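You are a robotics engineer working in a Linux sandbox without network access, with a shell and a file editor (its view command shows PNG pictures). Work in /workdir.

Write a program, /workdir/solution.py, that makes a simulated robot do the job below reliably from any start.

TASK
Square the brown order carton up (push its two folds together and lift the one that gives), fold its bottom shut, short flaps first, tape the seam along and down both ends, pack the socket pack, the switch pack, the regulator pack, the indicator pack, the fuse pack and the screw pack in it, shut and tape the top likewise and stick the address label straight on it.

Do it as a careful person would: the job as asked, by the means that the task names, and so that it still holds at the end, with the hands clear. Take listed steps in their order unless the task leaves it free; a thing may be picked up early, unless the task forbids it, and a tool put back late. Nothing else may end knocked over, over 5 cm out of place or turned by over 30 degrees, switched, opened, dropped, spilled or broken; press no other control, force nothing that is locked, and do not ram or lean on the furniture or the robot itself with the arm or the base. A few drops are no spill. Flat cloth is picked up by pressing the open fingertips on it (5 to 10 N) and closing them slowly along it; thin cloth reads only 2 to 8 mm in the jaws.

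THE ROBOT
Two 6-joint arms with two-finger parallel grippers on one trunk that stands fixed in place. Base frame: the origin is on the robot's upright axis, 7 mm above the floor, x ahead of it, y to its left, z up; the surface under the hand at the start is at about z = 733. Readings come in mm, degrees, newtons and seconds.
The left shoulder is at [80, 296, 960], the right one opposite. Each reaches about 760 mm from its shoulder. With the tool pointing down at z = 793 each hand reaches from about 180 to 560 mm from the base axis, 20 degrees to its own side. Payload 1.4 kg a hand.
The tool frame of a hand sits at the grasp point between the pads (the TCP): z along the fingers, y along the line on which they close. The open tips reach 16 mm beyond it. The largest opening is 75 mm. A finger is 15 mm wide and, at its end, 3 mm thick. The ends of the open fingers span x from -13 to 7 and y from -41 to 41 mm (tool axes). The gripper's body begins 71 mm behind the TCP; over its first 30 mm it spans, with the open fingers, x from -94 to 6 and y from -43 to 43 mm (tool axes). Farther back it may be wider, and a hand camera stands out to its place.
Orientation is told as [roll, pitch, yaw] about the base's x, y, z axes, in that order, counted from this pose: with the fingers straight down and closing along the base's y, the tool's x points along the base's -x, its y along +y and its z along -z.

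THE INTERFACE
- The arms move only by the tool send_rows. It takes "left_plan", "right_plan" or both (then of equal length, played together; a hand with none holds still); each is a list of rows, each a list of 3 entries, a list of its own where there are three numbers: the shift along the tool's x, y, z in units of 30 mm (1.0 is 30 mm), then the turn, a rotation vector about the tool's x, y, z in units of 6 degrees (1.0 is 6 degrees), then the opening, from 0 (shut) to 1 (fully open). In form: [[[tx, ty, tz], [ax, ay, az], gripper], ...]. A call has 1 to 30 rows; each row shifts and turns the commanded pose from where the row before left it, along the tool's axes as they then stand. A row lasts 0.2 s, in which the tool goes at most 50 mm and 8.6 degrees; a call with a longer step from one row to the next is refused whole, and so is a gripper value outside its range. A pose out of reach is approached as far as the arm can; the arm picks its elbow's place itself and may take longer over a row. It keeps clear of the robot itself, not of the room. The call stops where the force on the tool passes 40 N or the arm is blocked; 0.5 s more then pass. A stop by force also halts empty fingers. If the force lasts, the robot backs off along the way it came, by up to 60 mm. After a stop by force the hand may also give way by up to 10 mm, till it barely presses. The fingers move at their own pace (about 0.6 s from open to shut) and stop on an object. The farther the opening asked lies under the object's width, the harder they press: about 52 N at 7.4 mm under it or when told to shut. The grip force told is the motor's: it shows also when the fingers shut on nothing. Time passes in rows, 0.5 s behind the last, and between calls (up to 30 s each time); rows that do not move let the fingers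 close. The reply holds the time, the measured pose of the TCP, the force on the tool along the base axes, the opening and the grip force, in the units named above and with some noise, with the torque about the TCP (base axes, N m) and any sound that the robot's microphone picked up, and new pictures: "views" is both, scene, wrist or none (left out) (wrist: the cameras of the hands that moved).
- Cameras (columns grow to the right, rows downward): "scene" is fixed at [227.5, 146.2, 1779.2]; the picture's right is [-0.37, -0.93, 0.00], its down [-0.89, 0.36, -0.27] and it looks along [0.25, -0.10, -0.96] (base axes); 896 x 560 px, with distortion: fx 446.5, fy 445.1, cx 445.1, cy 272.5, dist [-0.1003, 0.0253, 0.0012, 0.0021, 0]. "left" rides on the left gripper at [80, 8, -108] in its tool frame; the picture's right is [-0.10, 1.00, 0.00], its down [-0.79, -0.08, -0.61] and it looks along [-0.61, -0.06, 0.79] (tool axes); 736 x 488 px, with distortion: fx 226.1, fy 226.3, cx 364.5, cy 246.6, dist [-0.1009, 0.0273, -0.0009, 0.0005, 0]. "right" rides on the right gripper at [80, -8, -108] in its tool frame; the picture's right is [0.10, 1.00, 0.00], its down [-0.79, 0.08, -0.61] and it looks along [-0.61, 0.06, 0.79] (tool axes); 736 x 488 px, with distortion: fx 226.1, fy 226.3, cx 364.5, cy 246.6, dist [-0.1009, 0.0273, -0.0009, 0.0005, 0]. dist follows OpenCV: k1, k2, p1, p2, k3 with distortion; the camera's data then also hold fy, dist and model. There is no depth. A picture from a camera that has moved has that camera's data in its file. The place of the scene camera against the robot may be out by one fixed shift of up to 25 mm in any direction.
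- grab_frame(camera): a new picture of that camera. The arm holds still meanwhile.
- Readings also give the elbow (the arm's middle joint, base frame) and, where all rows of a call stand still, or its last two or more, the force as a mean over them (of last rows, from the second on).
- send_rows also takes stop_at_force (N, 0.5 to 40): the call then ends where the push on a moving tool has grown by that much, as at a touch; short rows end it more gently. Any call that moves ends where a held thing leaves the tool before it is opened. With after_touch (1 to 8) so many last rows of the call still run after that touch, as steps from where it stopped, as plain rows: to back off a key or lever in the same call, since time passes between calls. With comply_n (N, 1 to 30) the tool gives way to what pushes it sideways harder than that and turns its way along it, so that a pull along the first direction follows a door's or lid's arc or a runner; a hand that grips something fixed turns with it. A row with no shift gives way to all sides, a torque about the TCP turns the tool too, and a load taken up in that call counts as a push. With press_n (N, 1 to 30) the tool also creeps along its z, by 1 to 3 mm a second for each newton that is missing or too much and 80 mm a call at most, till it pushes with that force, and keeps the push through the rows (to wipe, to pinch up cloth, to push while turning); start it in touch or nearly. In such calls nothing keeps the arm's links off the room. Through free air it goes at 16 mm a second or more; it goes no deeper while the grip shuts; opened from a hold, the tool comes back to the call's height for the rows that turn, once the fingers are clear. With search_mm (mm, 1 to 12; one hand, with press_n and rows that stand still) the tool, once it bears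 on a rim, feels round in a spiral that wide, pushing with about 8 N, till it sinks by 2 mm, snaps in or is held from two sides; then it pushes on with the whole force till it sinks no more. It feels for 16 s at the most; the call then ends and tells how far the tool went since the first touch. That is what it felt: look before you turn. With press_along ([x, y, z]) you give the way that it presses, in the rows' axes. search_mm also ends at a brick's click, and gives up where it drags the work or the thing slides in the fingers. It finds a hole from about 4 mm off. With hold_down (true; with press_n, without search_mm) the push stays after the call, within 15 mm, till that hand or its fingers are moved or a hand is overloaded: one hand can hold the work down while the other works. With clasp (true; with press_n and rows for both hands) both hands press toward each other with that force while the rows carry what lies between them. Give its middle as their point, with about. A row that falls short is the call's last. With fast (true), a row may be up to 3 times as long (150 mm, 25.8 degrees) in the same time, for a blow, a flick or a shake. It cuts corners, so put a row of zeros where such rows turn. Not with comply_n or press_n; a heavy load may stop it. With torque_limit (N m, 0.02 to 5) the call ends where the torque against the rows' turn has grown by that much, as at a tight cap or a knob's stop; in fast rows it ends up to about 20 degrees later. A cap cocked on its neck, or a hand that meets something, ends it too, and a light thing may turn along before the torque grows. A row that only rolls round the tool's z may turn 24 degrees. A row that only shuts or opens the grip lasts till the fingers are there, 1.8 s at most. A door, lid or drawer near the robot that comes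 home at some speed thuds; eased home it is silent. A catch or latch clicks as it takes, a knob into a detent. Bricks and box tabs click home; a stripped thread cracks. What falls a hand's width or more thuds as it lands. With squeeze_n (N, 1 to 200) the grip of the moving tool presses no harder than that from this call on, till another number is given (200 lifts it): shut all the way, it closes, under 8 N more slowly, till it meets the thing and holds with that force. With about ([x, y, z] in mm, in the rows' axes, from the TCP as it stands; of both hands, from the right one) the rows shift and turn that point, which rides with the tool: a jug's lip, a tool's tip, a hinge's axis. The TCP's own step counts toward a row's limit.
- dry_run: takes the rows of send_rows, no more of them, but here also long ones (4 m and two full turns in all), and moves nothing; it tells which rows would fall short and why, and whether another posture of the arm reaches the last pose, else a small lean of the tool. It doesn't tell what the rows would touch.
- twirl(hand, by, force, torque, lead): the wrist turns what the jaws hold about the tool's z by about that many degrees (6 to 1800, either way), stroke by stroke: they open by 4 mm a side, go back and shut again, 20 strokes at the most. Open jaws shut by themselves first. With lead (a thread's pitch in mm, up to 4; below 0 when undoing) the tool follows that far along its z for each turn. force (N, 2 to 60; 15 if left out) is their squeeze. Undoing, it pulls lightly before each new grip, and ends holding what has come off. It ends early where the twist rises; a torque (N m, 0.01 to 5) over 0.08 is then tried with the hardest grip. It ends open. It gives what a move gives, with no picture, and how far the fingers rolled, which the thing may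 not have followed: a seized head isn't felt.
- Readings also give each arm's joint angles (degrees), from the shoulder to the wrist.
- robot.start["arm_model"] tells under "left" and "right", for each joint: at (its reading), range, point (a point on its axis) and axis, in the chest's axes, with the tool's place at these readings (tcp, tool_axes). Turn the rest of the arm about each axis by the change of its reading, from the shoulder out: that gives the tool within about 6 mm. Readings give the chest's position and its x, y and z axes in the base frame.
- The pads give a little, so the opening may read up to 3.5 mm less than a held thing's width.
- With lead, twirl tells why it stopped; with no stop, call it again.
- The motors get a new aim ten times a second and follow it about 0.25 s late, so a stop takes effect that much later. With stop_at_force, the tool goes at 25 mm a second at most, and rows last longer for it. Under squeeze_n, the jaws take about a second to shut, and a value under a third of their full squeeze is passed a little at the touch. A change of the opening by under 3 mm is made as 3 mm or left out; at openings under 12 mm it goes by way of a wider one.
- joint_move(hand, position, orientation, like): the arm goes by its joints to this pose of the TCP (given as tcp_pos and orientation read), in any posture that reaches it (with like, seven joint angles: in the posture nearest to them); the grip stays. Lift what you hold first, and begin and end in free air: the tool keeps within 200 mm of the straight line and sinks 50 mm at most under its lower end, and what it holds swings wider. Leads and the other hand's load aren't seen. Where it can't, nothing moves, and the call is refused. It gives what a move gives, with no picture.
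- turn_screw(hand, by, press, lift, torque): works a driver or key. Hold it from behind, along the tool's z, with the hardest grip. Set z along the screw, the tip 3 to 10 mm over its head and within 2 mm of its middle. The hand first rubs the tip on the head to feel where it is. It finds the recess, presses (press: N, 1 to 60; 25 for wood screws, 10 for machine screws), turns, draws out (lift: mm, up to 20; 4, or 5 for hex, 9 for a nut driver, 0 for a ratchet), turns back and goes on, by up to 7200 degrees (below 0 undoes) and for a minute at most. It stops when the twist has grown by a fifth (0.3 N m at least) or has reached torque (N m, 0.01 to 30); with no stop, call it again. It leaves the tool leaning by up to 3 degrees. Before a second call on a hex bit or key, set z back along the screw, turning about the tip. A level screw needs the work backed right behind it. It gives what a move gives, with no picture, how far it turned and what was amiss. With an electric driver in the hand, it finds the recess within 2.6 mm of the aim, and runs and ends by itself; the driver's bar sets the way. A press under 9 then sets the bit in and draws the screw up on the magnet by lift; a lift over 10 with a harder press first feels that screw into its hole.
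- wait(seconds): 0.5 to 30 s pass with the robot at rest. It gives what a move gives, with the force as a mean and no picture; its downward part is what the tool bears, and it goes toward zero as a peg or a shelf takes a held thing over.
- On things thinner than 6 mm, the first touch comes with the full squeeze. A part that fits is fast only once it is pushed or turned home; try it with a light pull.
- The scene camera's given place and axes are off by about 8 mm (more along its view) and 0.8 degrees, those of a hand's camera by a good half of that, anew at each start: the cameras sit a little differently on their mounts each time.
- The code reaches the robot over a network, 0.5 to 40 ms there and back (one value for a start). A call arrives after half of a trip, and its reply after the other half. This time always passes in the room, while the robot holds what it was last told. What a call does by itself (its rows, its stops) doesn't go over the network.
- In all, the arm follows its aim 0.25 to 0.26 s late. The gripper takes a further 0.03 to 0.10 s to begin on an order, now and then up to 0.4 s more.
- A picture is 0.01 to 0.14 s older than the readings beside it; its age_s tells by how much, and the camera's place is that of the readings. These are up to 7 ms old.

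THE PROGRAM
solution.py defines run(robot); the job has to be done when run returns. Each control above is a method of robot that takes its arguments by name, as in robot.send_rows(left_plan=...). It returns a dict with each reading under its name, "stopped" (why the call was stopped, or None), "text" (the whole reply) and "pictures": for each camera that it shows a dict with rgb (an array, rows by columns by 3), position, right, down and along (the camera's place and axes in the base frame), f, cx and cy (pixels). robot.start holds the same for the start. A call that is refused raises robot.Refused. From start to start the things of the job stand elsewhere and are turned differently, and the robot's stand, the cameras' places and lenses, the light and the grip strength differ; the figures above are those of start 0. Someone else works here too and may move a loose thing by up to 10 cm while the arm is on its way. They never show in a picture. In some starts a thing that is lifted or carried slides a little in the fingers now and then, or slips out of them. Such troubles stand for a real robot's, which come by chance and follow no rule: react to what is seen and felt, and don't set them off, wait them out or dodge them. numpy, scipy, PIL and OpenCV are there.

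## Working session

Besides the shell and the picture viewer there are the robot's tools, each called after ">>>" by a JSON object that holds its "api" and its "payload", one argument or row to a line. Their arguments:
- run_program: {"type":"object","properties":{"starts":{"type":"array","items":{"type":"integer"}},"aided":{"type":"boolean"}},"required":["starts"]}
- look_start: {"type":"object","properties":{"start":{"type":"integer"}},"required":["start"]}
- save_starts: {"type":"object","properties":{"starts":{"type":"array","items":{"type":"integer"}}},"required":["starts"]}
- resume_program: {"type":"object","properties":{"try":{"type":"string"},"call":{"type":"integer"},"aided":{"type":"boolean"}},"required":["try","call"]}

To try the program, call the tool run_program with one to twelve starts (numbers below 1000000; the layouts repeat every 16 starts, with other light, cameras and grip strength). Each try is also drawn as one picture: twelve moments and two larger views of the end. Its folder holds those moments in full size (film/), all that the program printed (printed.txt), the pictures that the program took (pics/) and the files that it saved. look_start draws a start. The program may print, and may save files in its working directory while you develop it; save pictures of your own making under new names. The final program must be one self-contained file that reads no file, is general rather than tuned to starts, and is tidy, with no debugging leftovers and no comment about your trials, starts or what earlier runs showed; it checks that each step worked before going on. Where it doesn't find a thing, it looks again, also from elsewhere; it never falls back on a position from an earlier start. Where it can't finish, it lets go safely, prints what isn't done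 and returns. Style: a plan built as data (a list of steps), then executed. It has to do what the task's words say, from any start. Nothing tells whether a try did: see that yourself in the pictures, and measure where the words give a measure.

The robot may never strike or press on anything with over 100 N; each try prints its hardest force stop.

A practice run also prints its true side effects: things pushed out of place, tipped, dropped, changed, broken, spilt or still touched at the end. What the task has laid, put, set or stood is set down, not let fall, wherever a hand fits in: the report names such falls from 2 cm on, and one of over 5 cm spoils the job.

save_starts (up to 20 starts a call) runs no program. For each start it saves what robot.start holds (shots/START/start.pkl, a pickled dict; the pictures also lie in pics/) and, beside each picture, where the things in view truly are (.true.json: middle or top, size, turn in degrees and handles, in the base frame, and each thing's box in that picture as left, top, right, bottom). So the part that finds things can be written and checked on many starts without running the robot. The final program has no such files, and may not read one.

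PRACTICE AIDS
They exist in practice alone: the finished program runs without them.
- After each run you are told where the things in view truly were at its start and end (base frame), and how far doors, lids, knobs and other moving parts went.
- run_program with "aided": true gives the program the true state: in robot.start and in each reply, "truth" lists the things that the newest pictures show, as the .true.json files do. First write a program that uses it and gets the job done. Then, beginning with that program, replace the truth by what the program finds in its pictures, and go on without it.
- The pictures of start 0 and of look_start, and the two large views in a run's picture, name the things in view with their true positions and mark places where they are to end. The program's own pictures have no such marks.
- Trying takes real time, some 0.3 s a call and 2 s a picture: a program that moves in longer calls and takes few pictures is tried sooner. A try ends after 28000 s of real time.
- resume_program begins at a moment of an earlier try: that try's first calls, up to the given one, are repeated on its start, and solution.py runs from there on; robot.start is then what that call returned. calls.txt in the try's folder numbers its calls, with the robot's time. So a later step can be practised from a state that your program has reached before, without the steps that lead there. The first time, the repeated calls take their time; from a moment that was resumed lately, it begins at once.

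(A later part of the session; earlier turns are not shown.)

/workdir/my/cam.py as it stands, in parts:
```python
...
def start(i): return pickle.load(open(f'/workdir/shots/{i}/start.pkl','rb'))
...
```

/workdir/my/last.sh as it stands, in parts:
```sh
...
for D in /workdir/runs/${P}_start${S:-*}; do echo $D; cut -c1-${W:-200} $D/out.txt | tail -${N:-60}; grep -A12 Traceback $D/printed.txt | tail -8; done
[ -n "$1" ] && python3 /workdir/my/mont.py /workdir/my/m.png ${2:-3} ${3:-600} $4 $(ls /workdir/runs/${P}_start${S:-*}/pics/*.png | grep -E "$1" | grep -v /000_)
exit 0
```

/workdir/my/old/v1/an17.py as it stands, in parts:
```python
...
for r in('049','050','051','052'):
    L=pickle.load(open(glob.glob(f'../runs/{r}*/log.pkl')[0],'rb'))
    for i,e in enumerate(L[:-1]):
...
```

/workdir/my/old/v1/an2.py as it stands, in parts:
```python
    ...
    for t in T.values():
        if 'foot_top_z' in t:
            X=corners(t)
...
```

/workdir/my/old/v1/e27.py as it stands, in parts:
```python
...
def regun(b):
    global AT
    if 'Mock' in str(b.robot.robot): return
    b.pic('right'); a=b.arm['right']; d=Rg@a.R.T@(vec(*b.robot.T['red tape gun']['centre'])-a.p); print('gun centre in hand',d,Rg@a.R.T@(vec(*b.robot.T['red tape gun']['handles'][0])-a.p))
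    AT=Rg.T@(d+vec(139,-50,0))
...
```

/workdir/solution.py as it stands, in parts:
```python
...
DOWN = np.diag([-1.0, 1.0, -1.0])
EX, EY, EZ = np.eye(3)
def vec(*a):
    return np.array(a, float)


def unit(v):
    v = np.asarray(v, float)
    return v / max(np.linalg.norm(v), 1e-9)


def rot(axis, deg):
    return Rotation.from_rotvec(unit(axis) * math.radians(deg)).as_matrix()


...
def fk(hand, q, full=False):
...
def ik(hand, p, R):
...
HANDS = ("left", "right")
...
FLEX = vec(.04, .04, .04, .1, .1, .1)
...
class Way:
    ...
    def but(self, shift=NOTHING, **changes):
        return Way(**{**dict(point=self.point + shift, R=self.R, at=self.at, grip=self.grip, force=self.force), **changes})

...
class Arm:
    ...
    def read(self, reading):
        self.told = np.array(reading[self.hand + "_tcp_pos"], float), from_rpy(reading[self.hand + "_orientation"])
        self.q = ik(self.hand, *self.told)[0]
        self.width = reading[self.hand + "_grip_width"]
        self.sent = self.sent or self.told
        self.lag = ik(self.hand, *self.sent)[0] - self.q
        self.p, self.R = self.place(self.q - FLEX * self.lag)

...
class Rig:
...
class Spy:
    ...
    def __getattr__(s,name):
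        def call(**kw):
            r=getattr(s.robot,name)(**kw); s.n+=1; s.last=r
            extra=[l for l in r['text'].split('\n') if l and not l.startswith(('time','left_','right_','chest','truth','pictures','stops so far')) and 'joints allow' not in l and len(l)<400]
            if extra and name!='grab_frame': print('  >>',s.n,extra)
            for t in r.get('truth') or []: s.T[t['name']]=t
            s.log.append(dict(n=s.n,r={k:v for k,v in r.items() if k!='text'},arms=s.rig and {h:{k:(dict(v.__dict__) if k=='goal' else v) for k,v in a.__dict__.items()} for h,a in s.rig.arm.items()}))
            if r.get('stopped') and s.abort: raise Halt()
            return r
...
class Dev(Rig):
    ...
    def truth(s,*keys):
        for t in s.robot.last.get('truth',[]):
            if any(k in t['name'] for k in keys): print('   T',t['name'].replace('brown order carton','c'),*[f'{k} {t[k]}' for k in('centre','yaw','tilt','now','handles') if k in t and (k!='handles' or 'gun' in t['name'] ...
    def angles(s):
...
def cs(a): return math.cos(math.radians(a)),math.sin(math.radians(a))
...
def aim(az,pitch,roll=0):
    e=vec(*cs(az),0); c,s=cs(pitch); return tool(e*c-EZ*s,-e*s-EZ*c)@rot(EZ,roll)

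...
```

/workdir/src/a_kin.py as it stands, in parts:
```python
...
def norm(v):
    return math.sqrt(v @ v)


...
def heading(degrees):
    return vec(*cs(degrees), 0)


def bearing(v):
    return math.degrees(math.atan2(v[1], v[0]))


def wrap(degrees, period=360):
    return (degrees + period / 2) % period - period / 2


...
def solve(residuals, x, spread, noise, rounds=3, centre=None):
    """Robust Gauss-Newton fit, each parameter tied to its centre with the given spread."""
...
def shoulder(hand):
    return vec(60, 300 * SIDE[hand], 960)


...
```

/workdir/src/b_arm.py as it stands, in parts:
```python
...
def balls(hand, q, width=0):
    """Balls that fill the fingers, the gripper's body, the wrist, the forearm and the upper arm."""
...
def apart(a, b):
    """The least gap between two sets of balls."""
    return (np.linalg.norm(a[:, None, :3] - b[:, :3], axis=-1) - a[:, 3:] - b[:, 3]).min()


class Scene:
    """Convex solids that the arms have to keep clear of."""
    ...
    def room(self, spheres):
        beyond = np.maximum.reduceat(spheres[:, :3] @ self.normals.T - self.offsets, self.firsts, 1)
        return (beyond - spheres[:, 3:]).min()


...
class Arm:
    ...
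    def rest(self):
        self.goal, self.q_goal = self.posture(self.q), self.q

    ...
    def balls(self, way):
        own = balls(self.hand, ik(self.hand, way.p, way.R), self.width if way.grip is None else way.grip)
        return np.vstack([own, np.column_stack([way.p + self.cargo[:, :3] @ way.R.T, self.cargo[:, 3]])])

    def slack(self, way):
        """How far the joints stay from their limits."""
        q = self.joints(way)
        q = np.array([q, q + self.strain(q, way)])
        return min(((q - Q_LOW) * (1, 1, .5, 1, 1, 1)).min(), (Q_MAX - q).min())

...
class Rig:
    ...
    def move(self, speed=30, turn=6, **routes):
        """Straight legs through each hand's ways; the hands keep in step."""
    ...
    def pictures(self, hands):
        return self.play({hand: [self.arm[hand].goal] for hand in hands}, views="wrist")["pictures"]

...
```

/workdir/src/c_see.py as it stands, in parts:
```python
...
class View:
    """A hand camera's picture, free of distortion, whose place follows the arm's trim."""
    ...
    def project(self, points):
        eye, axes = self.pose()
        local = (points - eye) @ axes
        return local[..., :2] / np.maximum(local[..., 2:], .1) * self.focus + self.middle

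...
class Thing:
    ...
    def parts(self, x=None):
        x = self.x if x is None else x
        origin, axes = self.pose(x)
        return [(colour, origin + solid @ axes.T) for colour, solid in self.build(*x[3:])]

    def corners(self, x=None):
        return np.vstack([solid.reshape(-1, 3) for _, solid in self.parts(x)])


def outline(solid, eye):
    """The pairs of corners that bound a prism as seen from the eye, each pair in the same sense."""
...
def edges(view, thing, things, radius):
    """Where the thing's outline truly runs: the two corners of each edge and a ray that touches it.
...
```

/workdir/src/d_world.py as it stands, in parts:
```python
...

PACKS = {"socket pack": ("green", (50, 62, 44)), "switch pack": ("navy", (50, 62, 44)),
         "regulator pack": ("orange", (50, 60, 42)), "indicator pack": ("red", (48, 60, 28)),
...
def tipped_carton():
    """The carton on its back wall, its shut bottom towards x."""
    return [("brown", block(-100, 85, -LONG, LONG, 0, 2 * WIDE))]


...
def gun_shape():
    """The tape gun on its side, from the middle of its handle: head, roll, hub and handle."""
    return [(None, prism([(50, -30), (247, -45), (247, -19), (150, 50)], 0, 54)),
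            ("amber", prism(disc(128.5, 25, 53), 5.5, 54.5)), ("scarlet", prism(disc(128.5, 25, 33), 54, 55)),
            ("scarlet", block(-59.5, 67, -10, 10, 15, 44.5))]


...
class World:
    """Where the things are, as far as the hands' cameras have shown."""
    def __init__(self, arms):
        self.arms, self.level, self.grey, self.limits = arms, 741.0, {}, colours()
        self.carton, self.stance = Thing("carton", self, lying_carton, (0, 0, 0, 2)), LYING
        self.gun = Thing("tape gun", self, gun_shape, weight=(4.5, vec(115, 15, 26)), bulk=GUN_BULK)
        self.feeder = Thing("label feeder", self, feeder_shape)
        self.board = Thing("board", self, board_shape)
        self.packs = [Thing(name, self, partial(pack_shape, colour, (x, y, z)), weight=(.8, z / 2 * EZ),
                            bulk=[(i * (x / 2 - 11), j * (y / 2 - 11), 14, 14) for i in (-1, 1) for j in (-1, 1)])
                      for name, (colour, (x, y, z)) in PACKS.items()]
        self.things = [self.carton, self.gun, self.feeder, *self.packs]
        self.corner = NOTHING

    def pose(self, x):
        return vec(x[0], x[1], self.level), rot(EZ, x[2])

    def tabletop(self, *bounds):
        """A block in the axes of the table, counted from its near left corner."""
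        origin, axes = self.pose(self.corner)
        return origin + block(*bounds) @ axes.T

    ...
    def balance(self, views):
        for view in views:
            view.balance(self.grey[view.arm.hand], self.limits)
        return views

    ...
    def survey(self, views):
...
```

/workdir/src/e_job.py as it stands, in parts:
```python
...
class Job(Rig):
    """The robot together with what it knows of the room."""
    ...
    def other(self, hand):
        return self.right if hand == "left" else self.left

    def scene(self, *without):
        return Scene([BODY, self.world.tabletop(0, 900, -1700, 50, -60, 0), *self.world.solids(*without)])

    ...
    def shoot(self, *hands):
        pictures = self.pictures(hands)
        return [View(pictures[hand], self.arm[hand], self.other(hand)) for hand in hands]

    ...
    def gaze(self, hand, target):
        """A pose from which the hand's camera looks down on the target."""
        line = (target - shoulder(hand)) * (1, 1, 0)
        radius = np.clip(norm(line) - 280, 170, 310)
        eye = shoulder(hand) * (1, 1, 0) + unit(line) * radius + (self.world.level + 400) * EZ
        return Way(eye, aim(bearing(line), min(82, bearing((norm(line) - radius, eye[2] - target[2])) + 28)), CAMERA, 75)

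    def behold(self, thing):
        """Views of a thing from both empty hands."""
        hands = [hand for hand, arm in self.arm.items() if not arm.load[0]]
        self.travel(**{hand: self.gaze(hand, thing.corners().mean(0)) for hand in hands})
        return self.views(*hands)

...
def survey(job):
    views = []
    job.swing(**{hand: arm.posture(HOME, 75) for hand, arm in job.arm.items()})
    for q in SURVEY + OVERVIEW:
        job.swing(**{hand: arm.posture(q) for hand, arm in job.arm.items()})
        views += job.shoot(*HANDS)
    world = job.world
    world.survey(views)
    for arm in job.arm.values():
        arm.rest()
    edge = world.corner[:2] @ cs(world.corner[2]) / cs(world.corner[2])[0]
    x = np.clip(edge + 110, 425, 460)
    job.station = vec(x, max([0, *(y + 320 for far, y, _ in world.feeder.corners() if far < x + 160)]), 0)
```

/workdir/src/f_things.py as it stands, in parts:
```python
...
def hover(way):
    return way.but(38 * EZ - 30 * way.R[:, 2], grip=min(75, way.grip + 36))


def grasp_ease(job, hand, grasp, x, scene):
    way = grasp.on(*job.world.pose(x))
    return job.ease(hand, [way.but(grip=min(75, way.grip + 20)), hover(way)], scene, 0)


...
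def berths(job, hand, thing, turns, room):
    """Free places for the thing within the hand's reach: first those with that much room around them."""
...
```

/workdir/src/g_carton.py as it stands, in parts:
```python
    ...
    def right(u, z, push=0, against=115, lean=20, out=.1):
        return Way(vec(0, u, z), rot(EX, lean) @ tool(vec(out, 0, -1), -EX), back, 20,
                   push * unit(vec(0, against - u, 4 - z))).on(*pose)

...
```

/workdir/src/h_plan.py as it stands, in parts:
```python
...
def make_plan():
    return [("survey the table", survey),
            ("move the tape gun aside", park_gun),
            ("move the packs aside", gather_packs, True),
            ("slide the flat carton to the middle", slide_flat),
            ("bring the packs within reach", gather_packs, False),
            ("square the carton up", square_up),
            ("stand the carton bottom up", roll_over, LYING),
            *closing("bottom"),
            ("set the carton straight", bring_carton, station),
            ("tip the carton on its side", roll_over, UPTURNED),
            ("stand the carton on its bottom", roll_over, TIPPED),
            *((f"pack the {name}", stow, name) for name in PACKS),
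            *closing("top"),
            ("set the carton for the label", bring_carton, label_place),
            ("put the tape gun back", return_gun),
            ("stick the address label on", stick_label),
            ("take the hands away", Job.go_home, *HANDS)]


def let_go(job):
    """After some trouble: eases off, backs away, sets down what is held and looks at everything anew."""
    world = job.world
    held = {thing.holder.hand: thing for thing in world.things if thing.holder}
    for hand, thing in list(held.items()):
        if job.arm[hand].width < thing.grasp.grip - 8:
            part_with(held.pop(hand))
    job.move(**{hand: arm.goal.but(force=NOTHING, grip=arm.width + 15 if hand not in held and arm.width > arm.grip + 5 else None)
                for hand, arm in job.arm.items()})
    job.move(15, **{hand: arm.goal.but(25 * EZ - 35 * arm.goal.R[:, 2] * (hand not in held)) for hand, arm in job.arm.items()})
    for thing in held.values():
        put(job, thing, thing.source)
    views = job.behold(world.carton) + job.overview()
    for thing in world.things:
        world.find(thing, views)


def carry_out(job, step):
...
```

```bash
cd /workdir/my; cat > dev.py <<'E'

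# ======== dev wrapper
import builtins, pickle, base64, io, time, resource, types
np.set_printoptions(precision=0,suppress=True,linewidth=200,formatter={'float':lambda v:'%.0f'%v})
VERBOSE=False
_out=open('out.txt','w'); _tr=open('trace.txt','w')
def print(*a): builtins.print(SPY.n,*a,file=_out,flush=True); builtins.print(SPY.n,*a,file=_tr,flush=True)
def trace(tag,*a): builtins.print(SPY.n,'    ',tag,*['%.1f'%v for v in a],angles(),file=_tr,flush=True)
def peek(job,*hands): job.shoot(*hands)
class Spy:
    def __init__(s,robot): s.robot=robot; s.n=0; s.start=s.last=robot.start; s.Refused=robot.Refused; s.T={t['name']:t for t in robot.start.get('truth') or []}; s.log=[]; s.job=None; s.pic=0
    def __getattr__(s,name):
        def call(**kw):
            r=getattr(s.robot,name)(**kw); s.n+=1; s.last=r
            extra=[l[:150] for l in r['text'].split('\n') if l and not l.startswith(('time','left_','right_','chest','truth','pictures','stops so far')) and 'joints allow' not in l and len(l)<400 and '.png' not in l]
            if extra and all(l.startswith('heard: rip') for l in extra): trace(str(extra))
            elif extra and not r.get('pictures'): print('  >>',extra)
            for t in r.get('truth') or []: s.T[t['name']]=t
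            return r
        return call
def now(): return {t['name']:t for t in SPY.last.get('truth') or []}
def angles():
    return ' '.join(''.join(w[0] for w in n.split()[3:5])+'%d'%round(t['now']) for n,t in sorted(now().items(),key=lambda k:k[0][::-1]) if 'now' in t and abs(t['now'])>1.5 and 'back wall' not in n and 'right wall' not in n)
def tpose(T,thing):
    t=T.get({'carton':'brown order carton','tape gun':'red tape gun','label feeder':'address label'}.get(thing.name,thing.name))
    if t is None: return None
    c,y=vec(*t['centre']),t['yaw']
    if thing.name=='carton': return vec(*(c+heading(y+90)*(0,76.75,28.5,-76.75)[thing.world.stance])[:2],y+90)
    if thing.name=='tape gun': return vec(*(c-rot(EZ,y)@vec(93,18.5,0))[:2],y)
    return vec(*c[:2],y+90*(thing.name=='label feeder'))
def togauge(p,g): return vec(*(rot(EZ,g[2])[:2,:2]@(p[:2]-(450,100))+(450,100)+g[:2]),p[2]+g[2])
def gauge(W,T):
    th=[t for t in W.packs+[W.carton,W.feeder] if tpose(T,t) is not None]; A=np.array([tpose(T,t) for t in th]); B=np.array([t.x[:2] for t in th])
    g=solve(lambda g:(np.array([togauge(a,g)[:2] for a in A])-B).ravel(),vec(*np.median(B-A[:,:2],0),0),vec(30,30,2),3,6)[0]
    return vec(*g,W.level-T['socket pack']['foot_top_z'][0])
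def terr(thing,T):
    p=tpose(T,thing); g=getattr(thing.world,'gauge',None)
    if p is None or g is None: return ''
    if thing.holder:
        o,A=thing.pose(); t=T[{'tape gun':'red tape gun'}.get(thing.name,thing.name)]; c=vec(*togauge(vec(*t['centre']),g)[:2],t['centre'][2]+g[3])
        return 'held err %s'%((o+A@(vec(93,18.5,29) if thing.name=='tape gun' else thing.weight[1])-c)@A)
    e=thing.x[:3]-togauge(p,g); e[2]=wrap(e[2],180); return 'err %s'%e
def note(world,thing,before,fit):
    e=terr(thing,now()); d=(thing.x-before)[:3]
    line=('   see',thing.name.split()[0],thing.x,'d',d,'%.2f'%fit,e,angles() if thing.name=='carton' else '')
    big=fit<.35 or abs(d).max()>7 or thing.name=='carton' or (e and max(abs(int(v)) for v in e[e.index('[')+1:-1].split())>5)
    print(*line) if big else builtins.print(SPY.n,*line,file=_tr,flush=True)
class _P(pickle.Pickler):
    def persistent_id(s,o):
        if isinstance(o,Spy): return 'SPY'
        if isinstance(o,(type,types.FunctionType)) and o is not partial and globals().get(o.__name__) is o: return o.__name__
class _U(pickle.Unpickler):
    def persistent_load(s,k): return globals()[k]
def dumps(o): f=io.BytesIO(); _P(f).dump(o); return f.getvalue()
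def loads(b): return _U(io.BytesIO(b)).load()
def _pictures(job,hands,old=Rig.pictures):
    P=old(job,hands); heard,job.heard=job.heard,''
    SPY.log.append(dict(n=SPY.n,job=dumps(job),truth=now(),pictures={h:{k:v for k,v in p.items() if k!='rgb'} for h,p in P.items()})); job.heard=heard
    return P
Rig.pictures=_pictures
STATES=[]; LAST=99; FIRST=None
def before(job,i): pass
def after(job): pass
def run(robot):
    global SPY
    SPY=Spy(robot); plan=make_plan(); first=0; t0=time.time(); saved=[]
    if STATES:
        st=min((pickle.loads(base64.b64decode(s)) for s in STATES),key=lambda s:abs(s['time']-robot.start['time'])+sum(abs(s['tcp'][h]-robot.start[h+'_tcp_pos']).max() for h in HANDS))
        job,first,SPY.n=loads(st['job']),st['next'] if FIRST is None else FIRST,st['n']
        print('resumed',round(st['time']-robot.start['time'],1),[st['tcp'][h]-robot.start[h+'_tcp_pos'] for h in HANDS])
        for a in job.arm.values(): a.read(robot.start)
    else: job=Job(SPY)
    SPY.job=job
    try:
        for i,step in list(enumerate(plan))[first:LAST+1]:
            SPY.step=i; print('==',i,step[0],'t%d real %d'%(SPY.last['time'],time.time()-t0)); before(job,i)
            if not carry_out(job,step): print('FAILED'); return
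            if i==0 and SPY.T:
                W=job.world; W.gauge=gauge(W,SPY.T); print('  gauge',W.gauge,'corner',W.corner,'station',job.station,*[terr(t,SPY.T)[4:] for t in W.things])
            job.heard=''; saved.append(dict(job=dumps(job),next=i+1,n=SPY.n,time=SPY.last['time'],tcp={h:a.told[0] for h,a in job.arm.items()}))
        after(job)
    finally:
        print('== end t%d real %d'%(SPY.last['time'],time.time()-t0)); pickle.dump(dict(states=saved,shots=SPY.log),open('log.pkl','wb'))
E
cat > mk.py <<'E'
"""mk.py [last=N] [tries=N] [from=run_start:step,...] [extra=file] [mock=layouts] | final"""
import sys,pickle,base64,glob,subprocess
A=dict(a.split('=') if '=' in a else (a,1) for a in sys.argv[1:])
s=''.join(open(f).read() for f in sorted(glob.glob('/workdir/src/*.py')))
if 'final' in A:
    s=''.join(l for l in s.splitlines(True) if not l.rstrip().endswith('#DEV')); compile(s,'s','exec'); open('/workdir/solution.py','w').write(s); sys.exit()
s+=open('/workdir/my/dev.py').read()+'LAST=%s\n'%A.get('last',99)
if 'tries' in A: s+='TRIES=%s\n'%A['tries']
if 'first' in A: s+='FIRST=%s\n'%A['first']
if 'extra' in A: s+=open('/workdir/my/'+A['extra']).read()
for k in A['from'].split(',') if 'from' in A else []:
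    r,i=k.split(':'); st=[x for x in pickle.load(open(f'/workdir/runs/{r}/log.pkl','rb'))['states'] if x['next']==int(i)][0]
    s+='STATES.append(%r)\n'%base64.b64encode(pickle.dumps(st)); print('resume',r,'call',st['n'])
compile(s,'s','exec'); open('/workdir/solution.py','w').write(s)
if 'mock' in A: subprocess.run('OMP_NUM_THREADS=1 timeout 500 python3 /workdir/my/mock.py '+A['mock'].replace(',',' '),shell=True)
E
cat > mock.py <<'E'
"""Flow mock: beliefs are true, arms follow their goals."""
import sys,os,pickle,resource,time
resource.setrlimit(resource.RLIMIT_AS,(3<<30,3<<30))
src=open('/workdir/solution.py').read()
for L in [int(a) for a in sys.argv[1:]]:
    os.makedirs(f'/tmp/mock{L}',exist_ok=True); os.chdir(f'/tmp/mock{L}')
    exec(compile(src,'/workdir/solution.py','exec')); STATES=[]; TRIES=1; VERBOSE=os.environ.get('V')
    def to_rpy(R): M=R@DOWN; return [bearing((M[2,2],M[2,1])),-math.degrees(math.asin(np.clip(M[2,0],-1,1))),bearing(M[:,0])]
    class Mock:
        class Refused(Exception): pass
        def __init__(s): s.start=pickle.load(open(f'/workdir/shots/{L}/start.pkl','rb')); s.r=dict(s.start,stopped=None,text='',pictures={}); s.r.pop('truth',0); s.start=dict(s.r)
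        def send_rows(s,**k):
            for h,a in SPY.job.arm.items():
                for t,r,g in k.get(h+'_plan',[]):
                    assert np.linalg.norm(t)*30<=50 and np.linalg.norm(r)*6<=8.6; s.r[h+'_grip_width']=g*75
                if h+'_plan' in k:
                    q=a.q_goal+(ik(h,*a.sent)-a.q_goal)*FLEX/(1+FLEX); p,R=fk(h,q)
                    if h=='right' and norm(a.goal.force)>14: p=p+10*unit(a.goal.force)
                    s.r[h+'_tcp_pos'],s.r[h+'_orientation']=p.tolist(),to_rpy(R); n=len(k[h+'_plan'])
            return s.wait(.2*n+.5)
        def wait(s,seconds): s.r['time']+=seconds; SPY.job.heard='rip,'*18+'snap'; return dict(s.r)
        def joint_move(s,**k): return s.wait(1)
    def _survey(W,views):
        W.level,X,tr,W.board.x,W.corner=pickle.load(open(f'/tmp/cal{L}.pkl','rb'))
        for t,x in zip(W.things,X): t.x=x
        for a,x in zip(W.arms.values(),tr): a.trim=x
    World.survey=_survey; World.find=lambda *a,**k:True; World.balance=lambda s,v:v; holds=lambda *a:True; refine=lambda *a,**k:1; note=lambda *a:0; cover=lambda *a,**k:0
    Job.shoot=lambda s,*h:(s.pictures(h),list(h))[1]
    if os.path.exists('/workdir/my/mockx.py'): exec(open('/workdir/my/mockx.py').read())
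    def _play(job,paths,old=Rig.play,**k):
        if SPY.step:
            W=job.world; S={'body':Scene([BODY]),'table':Scene([W.tabletop(0,900,-1700,0,-60,0)]),**{t.name:Scene([s for _,s in t.parts()]) for t in W.things+[W.board] if not t.holder}}; worst={}
            for i in range(max(map(len,paths.values()))):
                B={h:a.balls(paths[h][min(i,len(paths[h])-1)] if h in paths else a.goal) for h,a in job.arm.items()}
                v={'hands':apart(*B.values())-10}
                for h in paths:
                    for n,sc in S.items():
                        if sc.room(B[h][4:ARM_BALLS])<2: j=min(range(4,ARM_BALLS),key=lambda j:sc.room(B[h][j:j+1])); v[f'{h[0]}{j}-{n}']=sc.room(B[h][j:j+1])
                for n,x in v.items(): worst[n]=min(worst.get(n,99),x)
            bad={n:round(x) for n,x in worst.items() if x<2}
            if bad and bad!=getattr(job,'bad',0): print('  !near',bad)
            job.bad=bad
        return old(job,paths,**k)
    Rig.play=_play
    try: run(Mock())
    finally:
        step=''; builtins.print('--- layout',L); shown=0
        for l in open('out.txt'):
            l=l.rstrip().split(' ',1)[1]
            if l.startswith('=='): step=l.split()[1]
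            if (os.environ.get('V') or not l.startswith(('== ','   ','  stage')) or step=='end') and shown<int(os.environ.get('N',30)): builtins.print(step,l[:170]); shown+=1
E
cat > off.py <<'E'
"""offline loader"""
import pickle,glob,sys,time,os
sys.path.insert(0,'/workdir/my'); os.makedirs('/tmp/off',exist_ok=True); os.chdir('/tmp/off')
for f in sorted(glob.glob('/workdir/src/*.py'))+['/workdir/my/dev.py']: exec(compile(open(f).read(),f,'exec'))
from builtins import print
SPY=types.SimpleNamespace(n=0,last={})
def rundir(r): return glob.glob(f'/workdir/runs/{r}')[0]
def log(r): return pickle.load(open(rundir(r)+'/log.pkl','rb'))
def shot(r,n):
    """job, views of the pictures taken at call n"""
    S=log(r)['shots']; k=[e['n'] for e in S].index(n); e=S[k]; job=loads(e['job']); SPY.last={'truth':list(e['truth'].values())}
    ids=sorted({os.path.basename(f).split('_')[0] for f in glob.glob(rundir(r)+'/pics/*.png')},key=int)[-len(S):]
    V=[View(dict(p,rgb=cv2.imread(f'{rundir(r)}/pics/{ids[k]}_{h}.png')[...,::-1].copy()),job.arm[h],job.other(h)) for h,p in e['pictures'].items()]
    return job,job.world.balance(V) if job.world.grey else V
def load(s):
    L=pickle.load(open(glob.glob(f'/workdir/runs/{"059" if s<8 else "060"}_start{s}/log.pkl')[0],'rb')); T={t['name']:t for e in L for t in e['r'].get('truth',[])}
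    A={h:Arm(h,L[0]['r']) for h in HANDS}; V=[]
    for e in L:
        if 'left' not in e['r'].get('pictures',{}): continue
        for h,a in A.items(): a.sent=e['arms'][h]['sent']; a.read(e['r'])
        for h,o in zip(HANDS,HANDS[::-1]): V.append(View(e['r']['pictures'][h],A[h],A[o]))
    return A,V,T
def draw(v,W,things=None,k=1,rad=3):
    i=cv2.resize(v.rgb,None,fx=k,fy=k,interpolation=cv2.INTER_CUBIC); eye=v.pose()[0]
    for t in things or W.things:
        for c,sd in t.parts():
            C=sd.reshape(-1,3)
            for a,b in outline(sd,eye):
                P=(v.project(np.linspace(C[a],C[b],8))+.5)*k-.5; P=P[abs(P).max(1)<3000]
                if len(P)>1: cv2.polylines(i,[(P*16).astype(np.int32)],False,(0,255,255),1,cv2.LINE_AA,4)
        if rad:
            for r in edges(v,t,W.things,rad)[0][2]: cv2.circle(i,tuple(((r[:2]/r[2]*v.focus+v.middle+.5)*k).astype(int).tolist()),2,(255,0,255),-1)
    return i
def show(ims,cols=2):
    ims=list(ims); ims+=[0*ims[0]]*(-len(ims)%cols); cv2.imwrite('/workdir/my/m.png',np.vstack([np.hstack(ims[i:i+cols]) for i in range(0,len(ims),cols)])[...,::-1])
E
cat > t4.py <<'E'
from off import *
import off
for s in map(int,sys.argv[1:]):
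    t0=time.time(); A,V,T=load(s); W=World(A); fits,r=W.survey(V); W.gauge=gauge(W,T)
    print(s,'%ds'%(time.time()-t0),W.gauge,*[terr(t,T)[4:] for t in W.things],W.board.x,W.corner)
    pickle.dump((W.level,[t.x for t in W.things],[a.trim for a in A.values()],W.board.x,W.corner),open(f'/tmp/cal{s}.pkl','wb'))
E
sed -i -E "/print\('(rough|fine|spot|slits)'.*#DEV/d" ../src/d_world.py
export OMP_NUM_THREADS=1; (timeout 500 python3 t4.py 0 1 2 3 4 5 6 7 > /tmp/a.txt 2>&1 & timeout 500 python3 t4.py 8 9 10 11 12 13 14 15 > /tmp/b.txt 2>&1; wait); cat /tmp/a.txt /tmp/b.txt | tail -30
```

```text
0 20s [4 6 1 -0] [0 -1 -0] [2 1 0] [0 1 -2] [-0 -0 -1] [0 0 1] [-0 0 -1] [-0 0 1] [0 -0 1] [-0 -0 0] [700 -128 0] [254 672 -2]
1 20s [-7 -1 -0 2] [0 -0 0] [1 1 0] [0 -0 -0] [-0 1 -0] [-0 -1 -1] [0 -0 -0] [0 0 0] [1 1 -0] [-1 -0 0] [744 -40 0] [290 612 -1]
2 19s [-2 4 0 1] [0 -1 0] [1 0 1] [-0 -1 -0] [-0 0 0] [0 0 -0] [-0 1 -0] [1 1 -0] [-0 0 0] [-0 -1 1] [692 24 -6] [289 755 -6]
3 20s [-8 2 -0 2] [0 -1 0] [1 3 0] [-0 1 -1] [1 -0 1] [0 -0 -0] [-0 -1 0] [0 0 0] [-1 1 0] [-0 0 1] [664 -32 3] [215 663 -2]
4 20s [-16 3 0 5] [0 -0 -0] [2 0 1] [-0 0 0] [0 -0 1] [0 0 -1] [0 1 0] [1 1 1] [-0 -0 -1] [-1 -1 -0] [684 152 9] [172 741 6]
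5 20s [6 10 1 1] [0 1 -0] [1 2 0] [0 0 0] [0 -0 0] [-0 -2 -0] [1 -0 -0] [-0 0 0] [0 0 -0] [-1 -0 -0] [724 216 12] [223 617 8]
6 19s [-4 0 0 -0] [-0 -1 -0] [2 1 1] [0 -0 -0] [-0 0 -0] [0 -1 -0] [0 1 -0] [-0 1 -0] [-0 0 -0] [1 -0 -0] [684 20 6] [196 671 2]
7 20s [-8 2 0 4] [0 1 1] [2 4 0] [-0 2 -0] [-0 -1 0] [-0 -1 0] [1 -2 0] [0 1 0] [-0 1 0] [-1 -1 2] [620 168 9] [78 681 8]
8 20s [-7 -1 0 2] [-0 1 0] [2 2 0] [0 1 -2] [1 -1 -0] [0 -1 -1] [-0 -0 -0] [-1 1 1] [0 -0 0] [-1 -0 0] [680 -76 -3] [287 708 -5]
9 20s [1 3 1 3] [0 -0 -0] [2 3 0] [0 1 -1] [0 -0 -1] [1 -1 -1] [-1 0 1] [-1 -0 -0] [0 -0 -0] [-1 -0 0] [672 -80 -3] [226 632 -2]
10 21s [5 3 0 2] [-0 -0 0] [2 1 1] [0 -0 0] [0 0 -1] [-0 1 0] [0 -1 -1] [0 0 1] [1 0 1] [-2 0 0] [772 20 0] [359 713 -4]
11 20s [-7 2 0 2] [0 0 -1] [1 1 1] [-0 -0 0] [1 1 -0] [-1 -1 -0] [1 2 -0] [-0 -0 0] [-0 0 1] [-2 -1 -1] [784 232 9] [264 658 7]
12 20s [4 -6 -1 2] [1 1 -0] [2 2 1] [-0 1 0] [0 -0 -0] [1 -5 0] [0 -0 0] [-0 -1 -0] [-0 0 0] [-1 -0 0] [720 -96 6] [258 678 1]
13 20s [1 5 1 1] [0 0 -0] [2 2 1] [-0 -0 -0] [-0 1 -0] [0 -1 -0] [1 -1 0] [-0 0 0] [-0 1 1] [-1 -1 1] [752 128 3] [246 746 3]
14 19s [-1 4 0 -0] [0 -1 0] [1 1 -0] [-0 -0 0] [0 0 0] [0 1 0] [1 1 -0] [-0 -0 -0] [0 0 0] [-2 -1 0] [736 88 3] [366 757 -4]
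15 19s [-11 0 0 3] [-0 2 0] [0 5 0] [0 3 -0] [0 0 0] [1 -1 -0] [-0 -1 0] [0 -1 0] [1 1 0] [-2 -3 -1] [684 144 6] [156 753 5]
```

```bash
cd /workdir/my; time V=1 N=150 python3 mk.py mock=10 2>&1 | grep -v -E "over|push" | tail -110
```

```text
--- layout 10
0 == 0 survey the table t0 real 0
1 == 1 move the tape gun aside t46 real 0
1 move the tape gun aside: there is no free place for the tape gun
1   !limit left [4 27 3 103 120 -76] [441 398 1262]
1   !limit right [4 28 6 103 120 -76] [435 -388 1274]
1   !route left 3 (0, 1) [62, 5] [267 156 1136]
1   !limit right [9 27 17 101 114 -63] [442 -336 1248]
1   !limit left [10 27 13 100 114 -63] [445 349 1249]
1   !limit right [33 22 63 90 88 -4] [266 -160 1136]
1 FAILED
end == end t65 real 0
real	0m0.713s
user	0m0.691s
sys	0m0.020s
```

```bash
cd /workdir/my; cat >> off.py <<'E'
def mockjob(L):
    job=Job(types.SimpleNamespace(start=pickle.load(open(f'/workdir/shots/{L}/start.pkl','rb')))); W=job.world
    W.level,X,tr,W.board.x,W.corner=pickle.load(open(f'/tmp/cal{L}.pkl','rb'))
    for t,x in zip(W.things,X): t.x=x
    for a,x in zip(W.arms.values(),tr): a.trim=x
    job.station=choose_station(W); return job
E
python3 - <<'E'
f='/workdir/src/e_job.py'; s=open(f).read()
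a=s.index('    world = job.world\n    world.survey(views)')
s=s[:a]+'''    job.world.survey(views)
    job.station = choose_station(job.world)
    for arm in job.arm.values():
        arm.rest()


def choose_station(world):
    """Where the carton is worked on: between the arms, well on the table and clear of the feeder."""
    edge = world.corner[:2] @ cs(world.corner[2]) / cs(world.corner[2])[0]
    x = np.clip(edge + 110, 425, 460)
    return vec(x, max([0, *(y + 320 for far, y, _ in world.feeder.corners() if far < x + 160)]), 0)
'''
open(f,'w').write(s)
E
cat > a1.py <<'E'
from off import *
for L in range(16):
    job=mockjob(L); W=job.world; g=W.gun; sc=job.scene(g)
    B=berths(job,'right',g,(90,-90,105,-105,78,-78),30)
    ok=[x for x in B if grasp_ease(job,'right',TAPING[0],x,sc)>=9]
    print(L,job.station,g.x,round(norm((g.pose()[0]-shoulder('right'))[:2])),[round(grasp_ease(job,'right',k,g.x,sc)) for k in CARRYING],len(B),len(ok),[sum(grasp_ease(job,'right',k,x,sc)>=9 for x in ok) for k in CARRYING],job.right.trim[:10].round(1).tolist())
E
python3 a1.py | sed 's/np.int64//g'
```

```text
0 [425 0 0] [364 -292 -17] 304 [9, 9, 10, 11] 185 101 [(38), (63), (77), (65)] [0.1, -0.4, 0.5, -4.7, -1.8, 1.8, 0.0, 0.1, 0.5, 0.8]
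1 [425 0 0] [379 -372 1] 327 [9, 9, 10, 11] 535 457 [(216), (440), (447), (357)] [-1.1, -0.3, 0.1, 4.2, -2.0, 1.5, 0.0, 0.1, 0.3, 0.7]
2 [425 0 0] [293 -234 -6] 242 [9, 9, 10, 11] 949 682 [(400), (633), (631), (564)] [0.7, -0.3, 0.1, -2.1, 0.2, -1.5, 0.0, 0.1, 0.4, 0.9]
3 [425 0 0] [399 -353 -1] 343 [9, 9, 10, 11] 366 196 [(96), (151), (174), (152)] [-0.1, -0.4, -0.2, 1.4, -1.1, 2.7, 0.0, 0.1, 0.4, 0.7]
4 [425 34 0] [411 -169 4] 374 [9, 9, 10, 11] 306 203 [(110), (175), (172), (157)] [0.3, -0.1, 1.0, 1.4, 0.9, 5.9, 0.0, 0.0, 0.3, 1.1]
5 [425 63 0] [518 -157 17] 480 [-151, 9, 10, 11] 41 19 [(1), (11), (13), (12)] [1.4, -0.8, 0.7, -7.2, -0.4, 1.1, 0.0, 0.1, 0.2, 1.0]
6 [425 0 0] [323 -295 4] 263 [9, 9, 10, 11] 141 82 [(51), (72), (78), (68)] [0.3, 0.5, 0.3, -1.0, -0.4, 0.2, 0.0, 0.1, 0.5, 0.9]
7 [425 79 0] [396 -144 7] 370 [9, 9, 10, 11] 1087 956 [(519), (937), (935), (773)] [-0.1, 0.1, 0.3, 1.2, -1.3, -2.0, 0.1, 0.1, 0.5, 0.8]
8 [425 0 0] [317 -261 -13] 260 [9, 9, 10, 11] 618 381 [(180), (300), (331), (318)] [0.3, 0.1, 0.1, -0.5, 0.9, -3.2, 0.0, 0.1, 0.6, 0.7]
9 [425 0 0] [293 -362 -2] 241 [9, 9, 10, 11] 429 300 [(174), (266), (279), (263)] [1.3, -0.5, 1.0, -7.3, 1.8, -2.7, 0.1, 0.1, 0.3, 0.8]
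10 [425 0 0] [504 -301 3] 444 [-110, 9, 10, 11] 212 150 [(58), (134), (140), (107)] [0.9, 0.4, 0.0, -4.6, 0.8, 3.6, 0.0, 0.1, 0.3, 0.7]
11 [455 0 0] [523 -158 20] 484 [-146, 9, 10, 11] 152 122 [(73), (112), (122), (115)] [-0.2, -0.5, 0.9, 0.2, -1.7, 0.1, 0.1, 0.0, 0.5, 0.9]
12 [425 0 0] [400 -269 -5] 341 [9, 9, 10, 11] 572 483 [(259), (471), (482), (387)] [0.0, 0.5, -0.5, -0.7, 2.0, 0.5, 0.0, 0.1, 0.5, 0.7]
13 [425 32 0] [468 -203 4] 419 [9, 9, 10, 11] 294 191 [(89), (179), (178), (159)] [-0.0, -0.3, -0.1, -2.6, -2.2, 0.2, 0.0, 0.1, 0.3, 0.8]
14 [425 3 0] [481 -226 1] 427 [9, 9, 10, 11] 397 277 [(121), (249), (252), (236)] [0.9, -0.2, 0.3, -2.3, 1.2, -2.7, 0.0, 0.1, 0.4, 0.9]
15 [425 63 0] [438 -143 18] 410 [9, 9, 10, 11] 460 309 [(150), (282), (284), (260)] [0.2, 0.1, 1.0, -1.1, -0.8, -0.8, 0.1, 0.1, 0.4, 0.9]
```

```bash
cd /workdir/my; cat > ed.py <<'E'
import glob
def sub(f,a,b,n=1):
    f=glob.glob(f'/workdir/src/{f}*')[0] if len(f)==1 else f
    s=open(f).read(); assert a in s,(f,a); open(f,'w').write(s.replace(a,b) if n==0 else s.replace(a,b,n))
def cut(f,a,z,b):
    """replace from a up to (not incl.) z"""
    f=glob.glob(f'/workdir/src/{f}*')[0]; s=open(f).read(); i=s.index(a); j=s.index(z,i+1) if z else len(s); open(f,'w').write(s[:i]+b+s[j:])
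E
python3 - <<'E'
from ed import *
sub('f','''    way = grasp.on(*job.world.pose(x))
    return job.ease(hand, [way.but(grip=min(75, way.grip + 20)), hover(way)], scene, 0)
''','''    way = grasp.on(*job.world.pose(x)).but(grip=min(75, grasp.grip + 20))
    ease = job.ease(hand, [way, hover(way)], scene)
    return ease if ease < 0 else min(ease, job.ease(hand, [way.but(8 * EZ)], scene, 0))
''')
sub('e','''max([0, *(y + 320 for far, y, _ in world.feeder.corners() if far < x + 160)])''','''max(0, *(y + 320 - max(0, far - x - 70) for far, y, _ in world.feeder.corners()))''')
cut('e','        radius = np.clip(norm(line)','    def behold','''        radius = np.clip(norm(line) - 310, 150, 280)
        eye = shoulder(hand) * (1, 1, 0) + unit(line) * radius + (self.world.level + 390) * EZ
        return Way(eye, aim(bearing(line), min(76, bearing((norm(line) - radius, eye[2] - target[2])) + 28)), CAMERA, 75)

''')
sub('h','''    job.move(15, **{hand: arm.goal.but(25 * EZ - 35 * arm.goal.R[:, 2] * (hand not in held)) for hand, arm in job.arm.items()})
''','''    backs = {hand: arm.goal.but(25 * EZ - 35 * arm.goal.R[:, 2] * (hand not in held)) for hand, arm in job.arm.items()}
    job.move(15, **{hand: backs[hand] if arm.slack(backs[hand]) > 0 else arm.goal for hand, arm in job.arm.items()})
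''')
E
time V=1 N=250 python3 mk.py mock=10 2>&1 | grep -v -E "over [0-9]|push|held|shut" | tail -110
```

```text
11    tape 18 True
11   !near {'r6-tape gun': -4}
12 == 12 set the carton straight t540 real 6
12   !ease left 19 (15, 0.55)
12   !ease right 17 (15, 0.7)
12   !route left -11 (0, 10, 11, 1) [30, 63] [188 192 1126]
12   !ease left 17 (15, 0.85)
12   !ease right 11 (40, 0.7)
13 == 13 tip the carton on its side t571 real 7
13   !near {'l9-table': -7, 'l20-indicator pack': -5, 'r8-table': -7}
13   !near {'l9-table': -7, 'l20-indicator pack': -27, 'r8-table': -7}
14 == 14 stand the carton on its bottom t595 real 7
14   !near {'l9-table': 0, 'l20-indicator pack': 1, 'r8-table': 0}
14   !near {'l9-table': 0, 'l20-indicator pack': -21, 'r8-table': 0}
15 == 15 pack the socket pack t624 real 8
15   !ease left 22 (15, 0.7)
15   !ease right -16 (40, 0.85)
15   !near {'r6-carton': -15, 'r7-carton': -14, 'r13-carton': -15, 'r12-carton': -15, 'r11-carton': -21, 'r10-carton': -21, 'r16-carton': 1}
15   slot [30, 26, 16, -3, -3] 9 [34 40 95 37 95 -56]
15   !near {'l17-carton': -3}
15   !near {'l17-carton': -3, 'l6-carton': -1}
16 == 16 pack the switch pack t671 real 8
16   !limit left [33 38 50 99 86 -57] [400 121 996]
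16   !limit left [33 38 50 99 86 -57] [400 121 996]
16   slot [-106, 26, 16, -3, -6] -10 [34 42 92 51 86 -56]
16   !near {'l17-carton': -3, 'l20-carton': -6}
16   !limit left [33 37 53 95 86 -57] [400 121 988]
16   !near {'l20-carton': -6}
16   !near {'l17-carton': -3, 'l7-carton': -1}
16   !limit left [33 39 49 98 87 -57] [400 121 996]
16   !limit left [33 39 49 98 87 -57] [400 121 996]
17 == 17 pack the regulator pack t704 real 8
17   !limit left [31 37 51 96 88 -52] [403 131 997]
17   slot [60, 12, 9, 9, 9] 25 [31 36 103 21 75 -57]
17   !near {'l4-carton': -1}
18 == 18 pack the indicator pack t737 real 9
18   slot [34, 10, 9, -1, -5] 11 [32 39 102 32 67 -55]
18   !near {'l20-carton': -5}
18   !near {'l5-carton': -2}
19 == 19 pack the fuse pack t761 real 9
19   !limit left [34 34 49 91 91 -56] [422 114 1026]
19   !limit left [34 34 49 91 91 -56] [422 114 1026]
19   slot [9, 32, 20, 1, 1] -3 [33 39 89 46 91 -57]
19   !near {'l17-carton': 1}
19   !near {'l6-carton': -3}
19   !limit left [34 34 49 91 91 -55] [422 114 1026]
19   !limit left [34 34 49 91 91 -55] [422 114 1026]
20 == 20 pack the screw pack t788 real 9
20   !limit left [31 35 49 91 91 -51] [429 127 1022]
20   !limit left [34 37 44 101 86 -56] [398 114 1023]
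20   !limit left [34 37 44 101 86 -56] [398 114 1023]
20   slot [-110, 32, 17, 1, 1] -13 [35 37 94 51 86 -55]
20   !near {'l17-carton': 1}
20   !limit left [34 36 48 98 86 -56] [398 114 1015]
20   !near {'l7-carton': 1}
20   !limit left [33 38 43 101 86 -56] [398 114 1023]
20   !limit left [33 38 43 101 86 -56] [398 114 1023]
21 == 21 set the carton for the top flaps t822 real 9
21   !ease left -15 (40, 0.4)
21   !ease right 22 (15, 0.7)
21   !limit left [30 33 51 94 84 -54] [406 125 1022]
21   !near {'l7-carton': -15, 'l12-carton': -15, 'l6-carton': -15, 'l10-carton': -19, 'l4-carton': -15, 'l13-carton': -15, 'l11-carton': -18, 'l18-carton': -8, 'l17-carton':
21   !route left -9 (0, 10, 11, 1) [17, 68] [186 197 1126]
22 == 22 fold the short top flaps t840 real 10
22   !near {'l5-carton': 1, 'r4-carton': 1}
22   !near {'l5-carton': -6, 'r4-carton': -6}
22   !near {'l5-carton': -5, 'r4-carton': -5, 'l4-carton': 1}
22   !near {'l10-carton': -1, 'r11-carton': -1}
22   !near {'l10-carton': -8, 'r11-carton': -8}
22   !near {'l10-carton': -7, 'r11-carton': -7, 'r10-carton': -4}
22   !near {'l10-carton': -4, 'r11-carton': -4, 'r10-carton': -3}
22   !near {'l10-carton': -3, 'r11-carton': -3, 'r10-carton': -3}
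22   !near {'l10-carton': -5, 'r11-carton': -5}
22   !near {'l10-carton': -9, 'r11-carton': -9, 'l5-carton': -7, 'r4-carton': -7}
22   !route left -1 (0, 9, 11, 1) [36, 68] [186 197 1126]
22   !route right -1 (0, 9, 11, 1) [36, 62] [186 -197 1126]
23 == 23 turn the carton for the top seam t901 real 11
23   !ease left -4 (28, 0.7)
23   !ease right 22 (15, 0.55)
23   !near {'l9-carton': -4, 'l7-carton': -8}
23   !route right 0 (0, 10, 11, 1) [22, 62] [183 -202 1126]
23   !ease left -16 (15, 0.55)
23   !ease right 11 (28, 0.4)
23   !near {'l7-carton': -2, 'l14-carton': -16}
24 == 24 fold the long top flaps t936 real 13
24   !near {'l4-carton': -2, 'r4-carton': -2}
24   !near {'l4-carton': -10, 'r4-carton': -10}
24   !near {'l4-carton': -13, 'r4-carton': -13, 'r5-carton': -13}
24   !near {'l4-carton': -10, 'r5-carton': -9, 'l10-carton': -10, 'r11-carton': -8}
24   !near {'l10-carton': -13, 'r11-carton': -10}
24   !near {'l10-carton': -14, 'r11-carton': -9, 'l4-carton': -13, 'r5-carton': -13, 'r4-carton': -13}
25 == 25 tape the top seam t988 real 13
25   !near {'r6-tape gun': -2}
25   !near {'l4-carton': -2}
25   !ease left 18 (20, -80, 35, -90)
25   !near {'r17-body': 1}
25    tape 18 True
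25   !near {'r6-tape gun': -4}
26 == 26 set the carton for the label t1113 real 13
26   !ease left 19 (15, 0.55)
26   !ease right 18 (28, 0.7)
26   !route left -7 (0, 10, 11, 1) [22, 62] [188 192 1126]
26   !ease left 22 (28, 0.7)
26   !ease right 11 (40, 0.7)
27 == 27 put the tape gun back t1145 real 15
28 == 28 stick the address label on t1172 real 15
28   !ease right 29 (28, 90)
28   !ease right 29 (28, 90)
29 == 29 take the hands away t1232 real 15
end == end t1234 real 15
real	0m15.753s
user	0m15.710s
sys	0m0.044s
```

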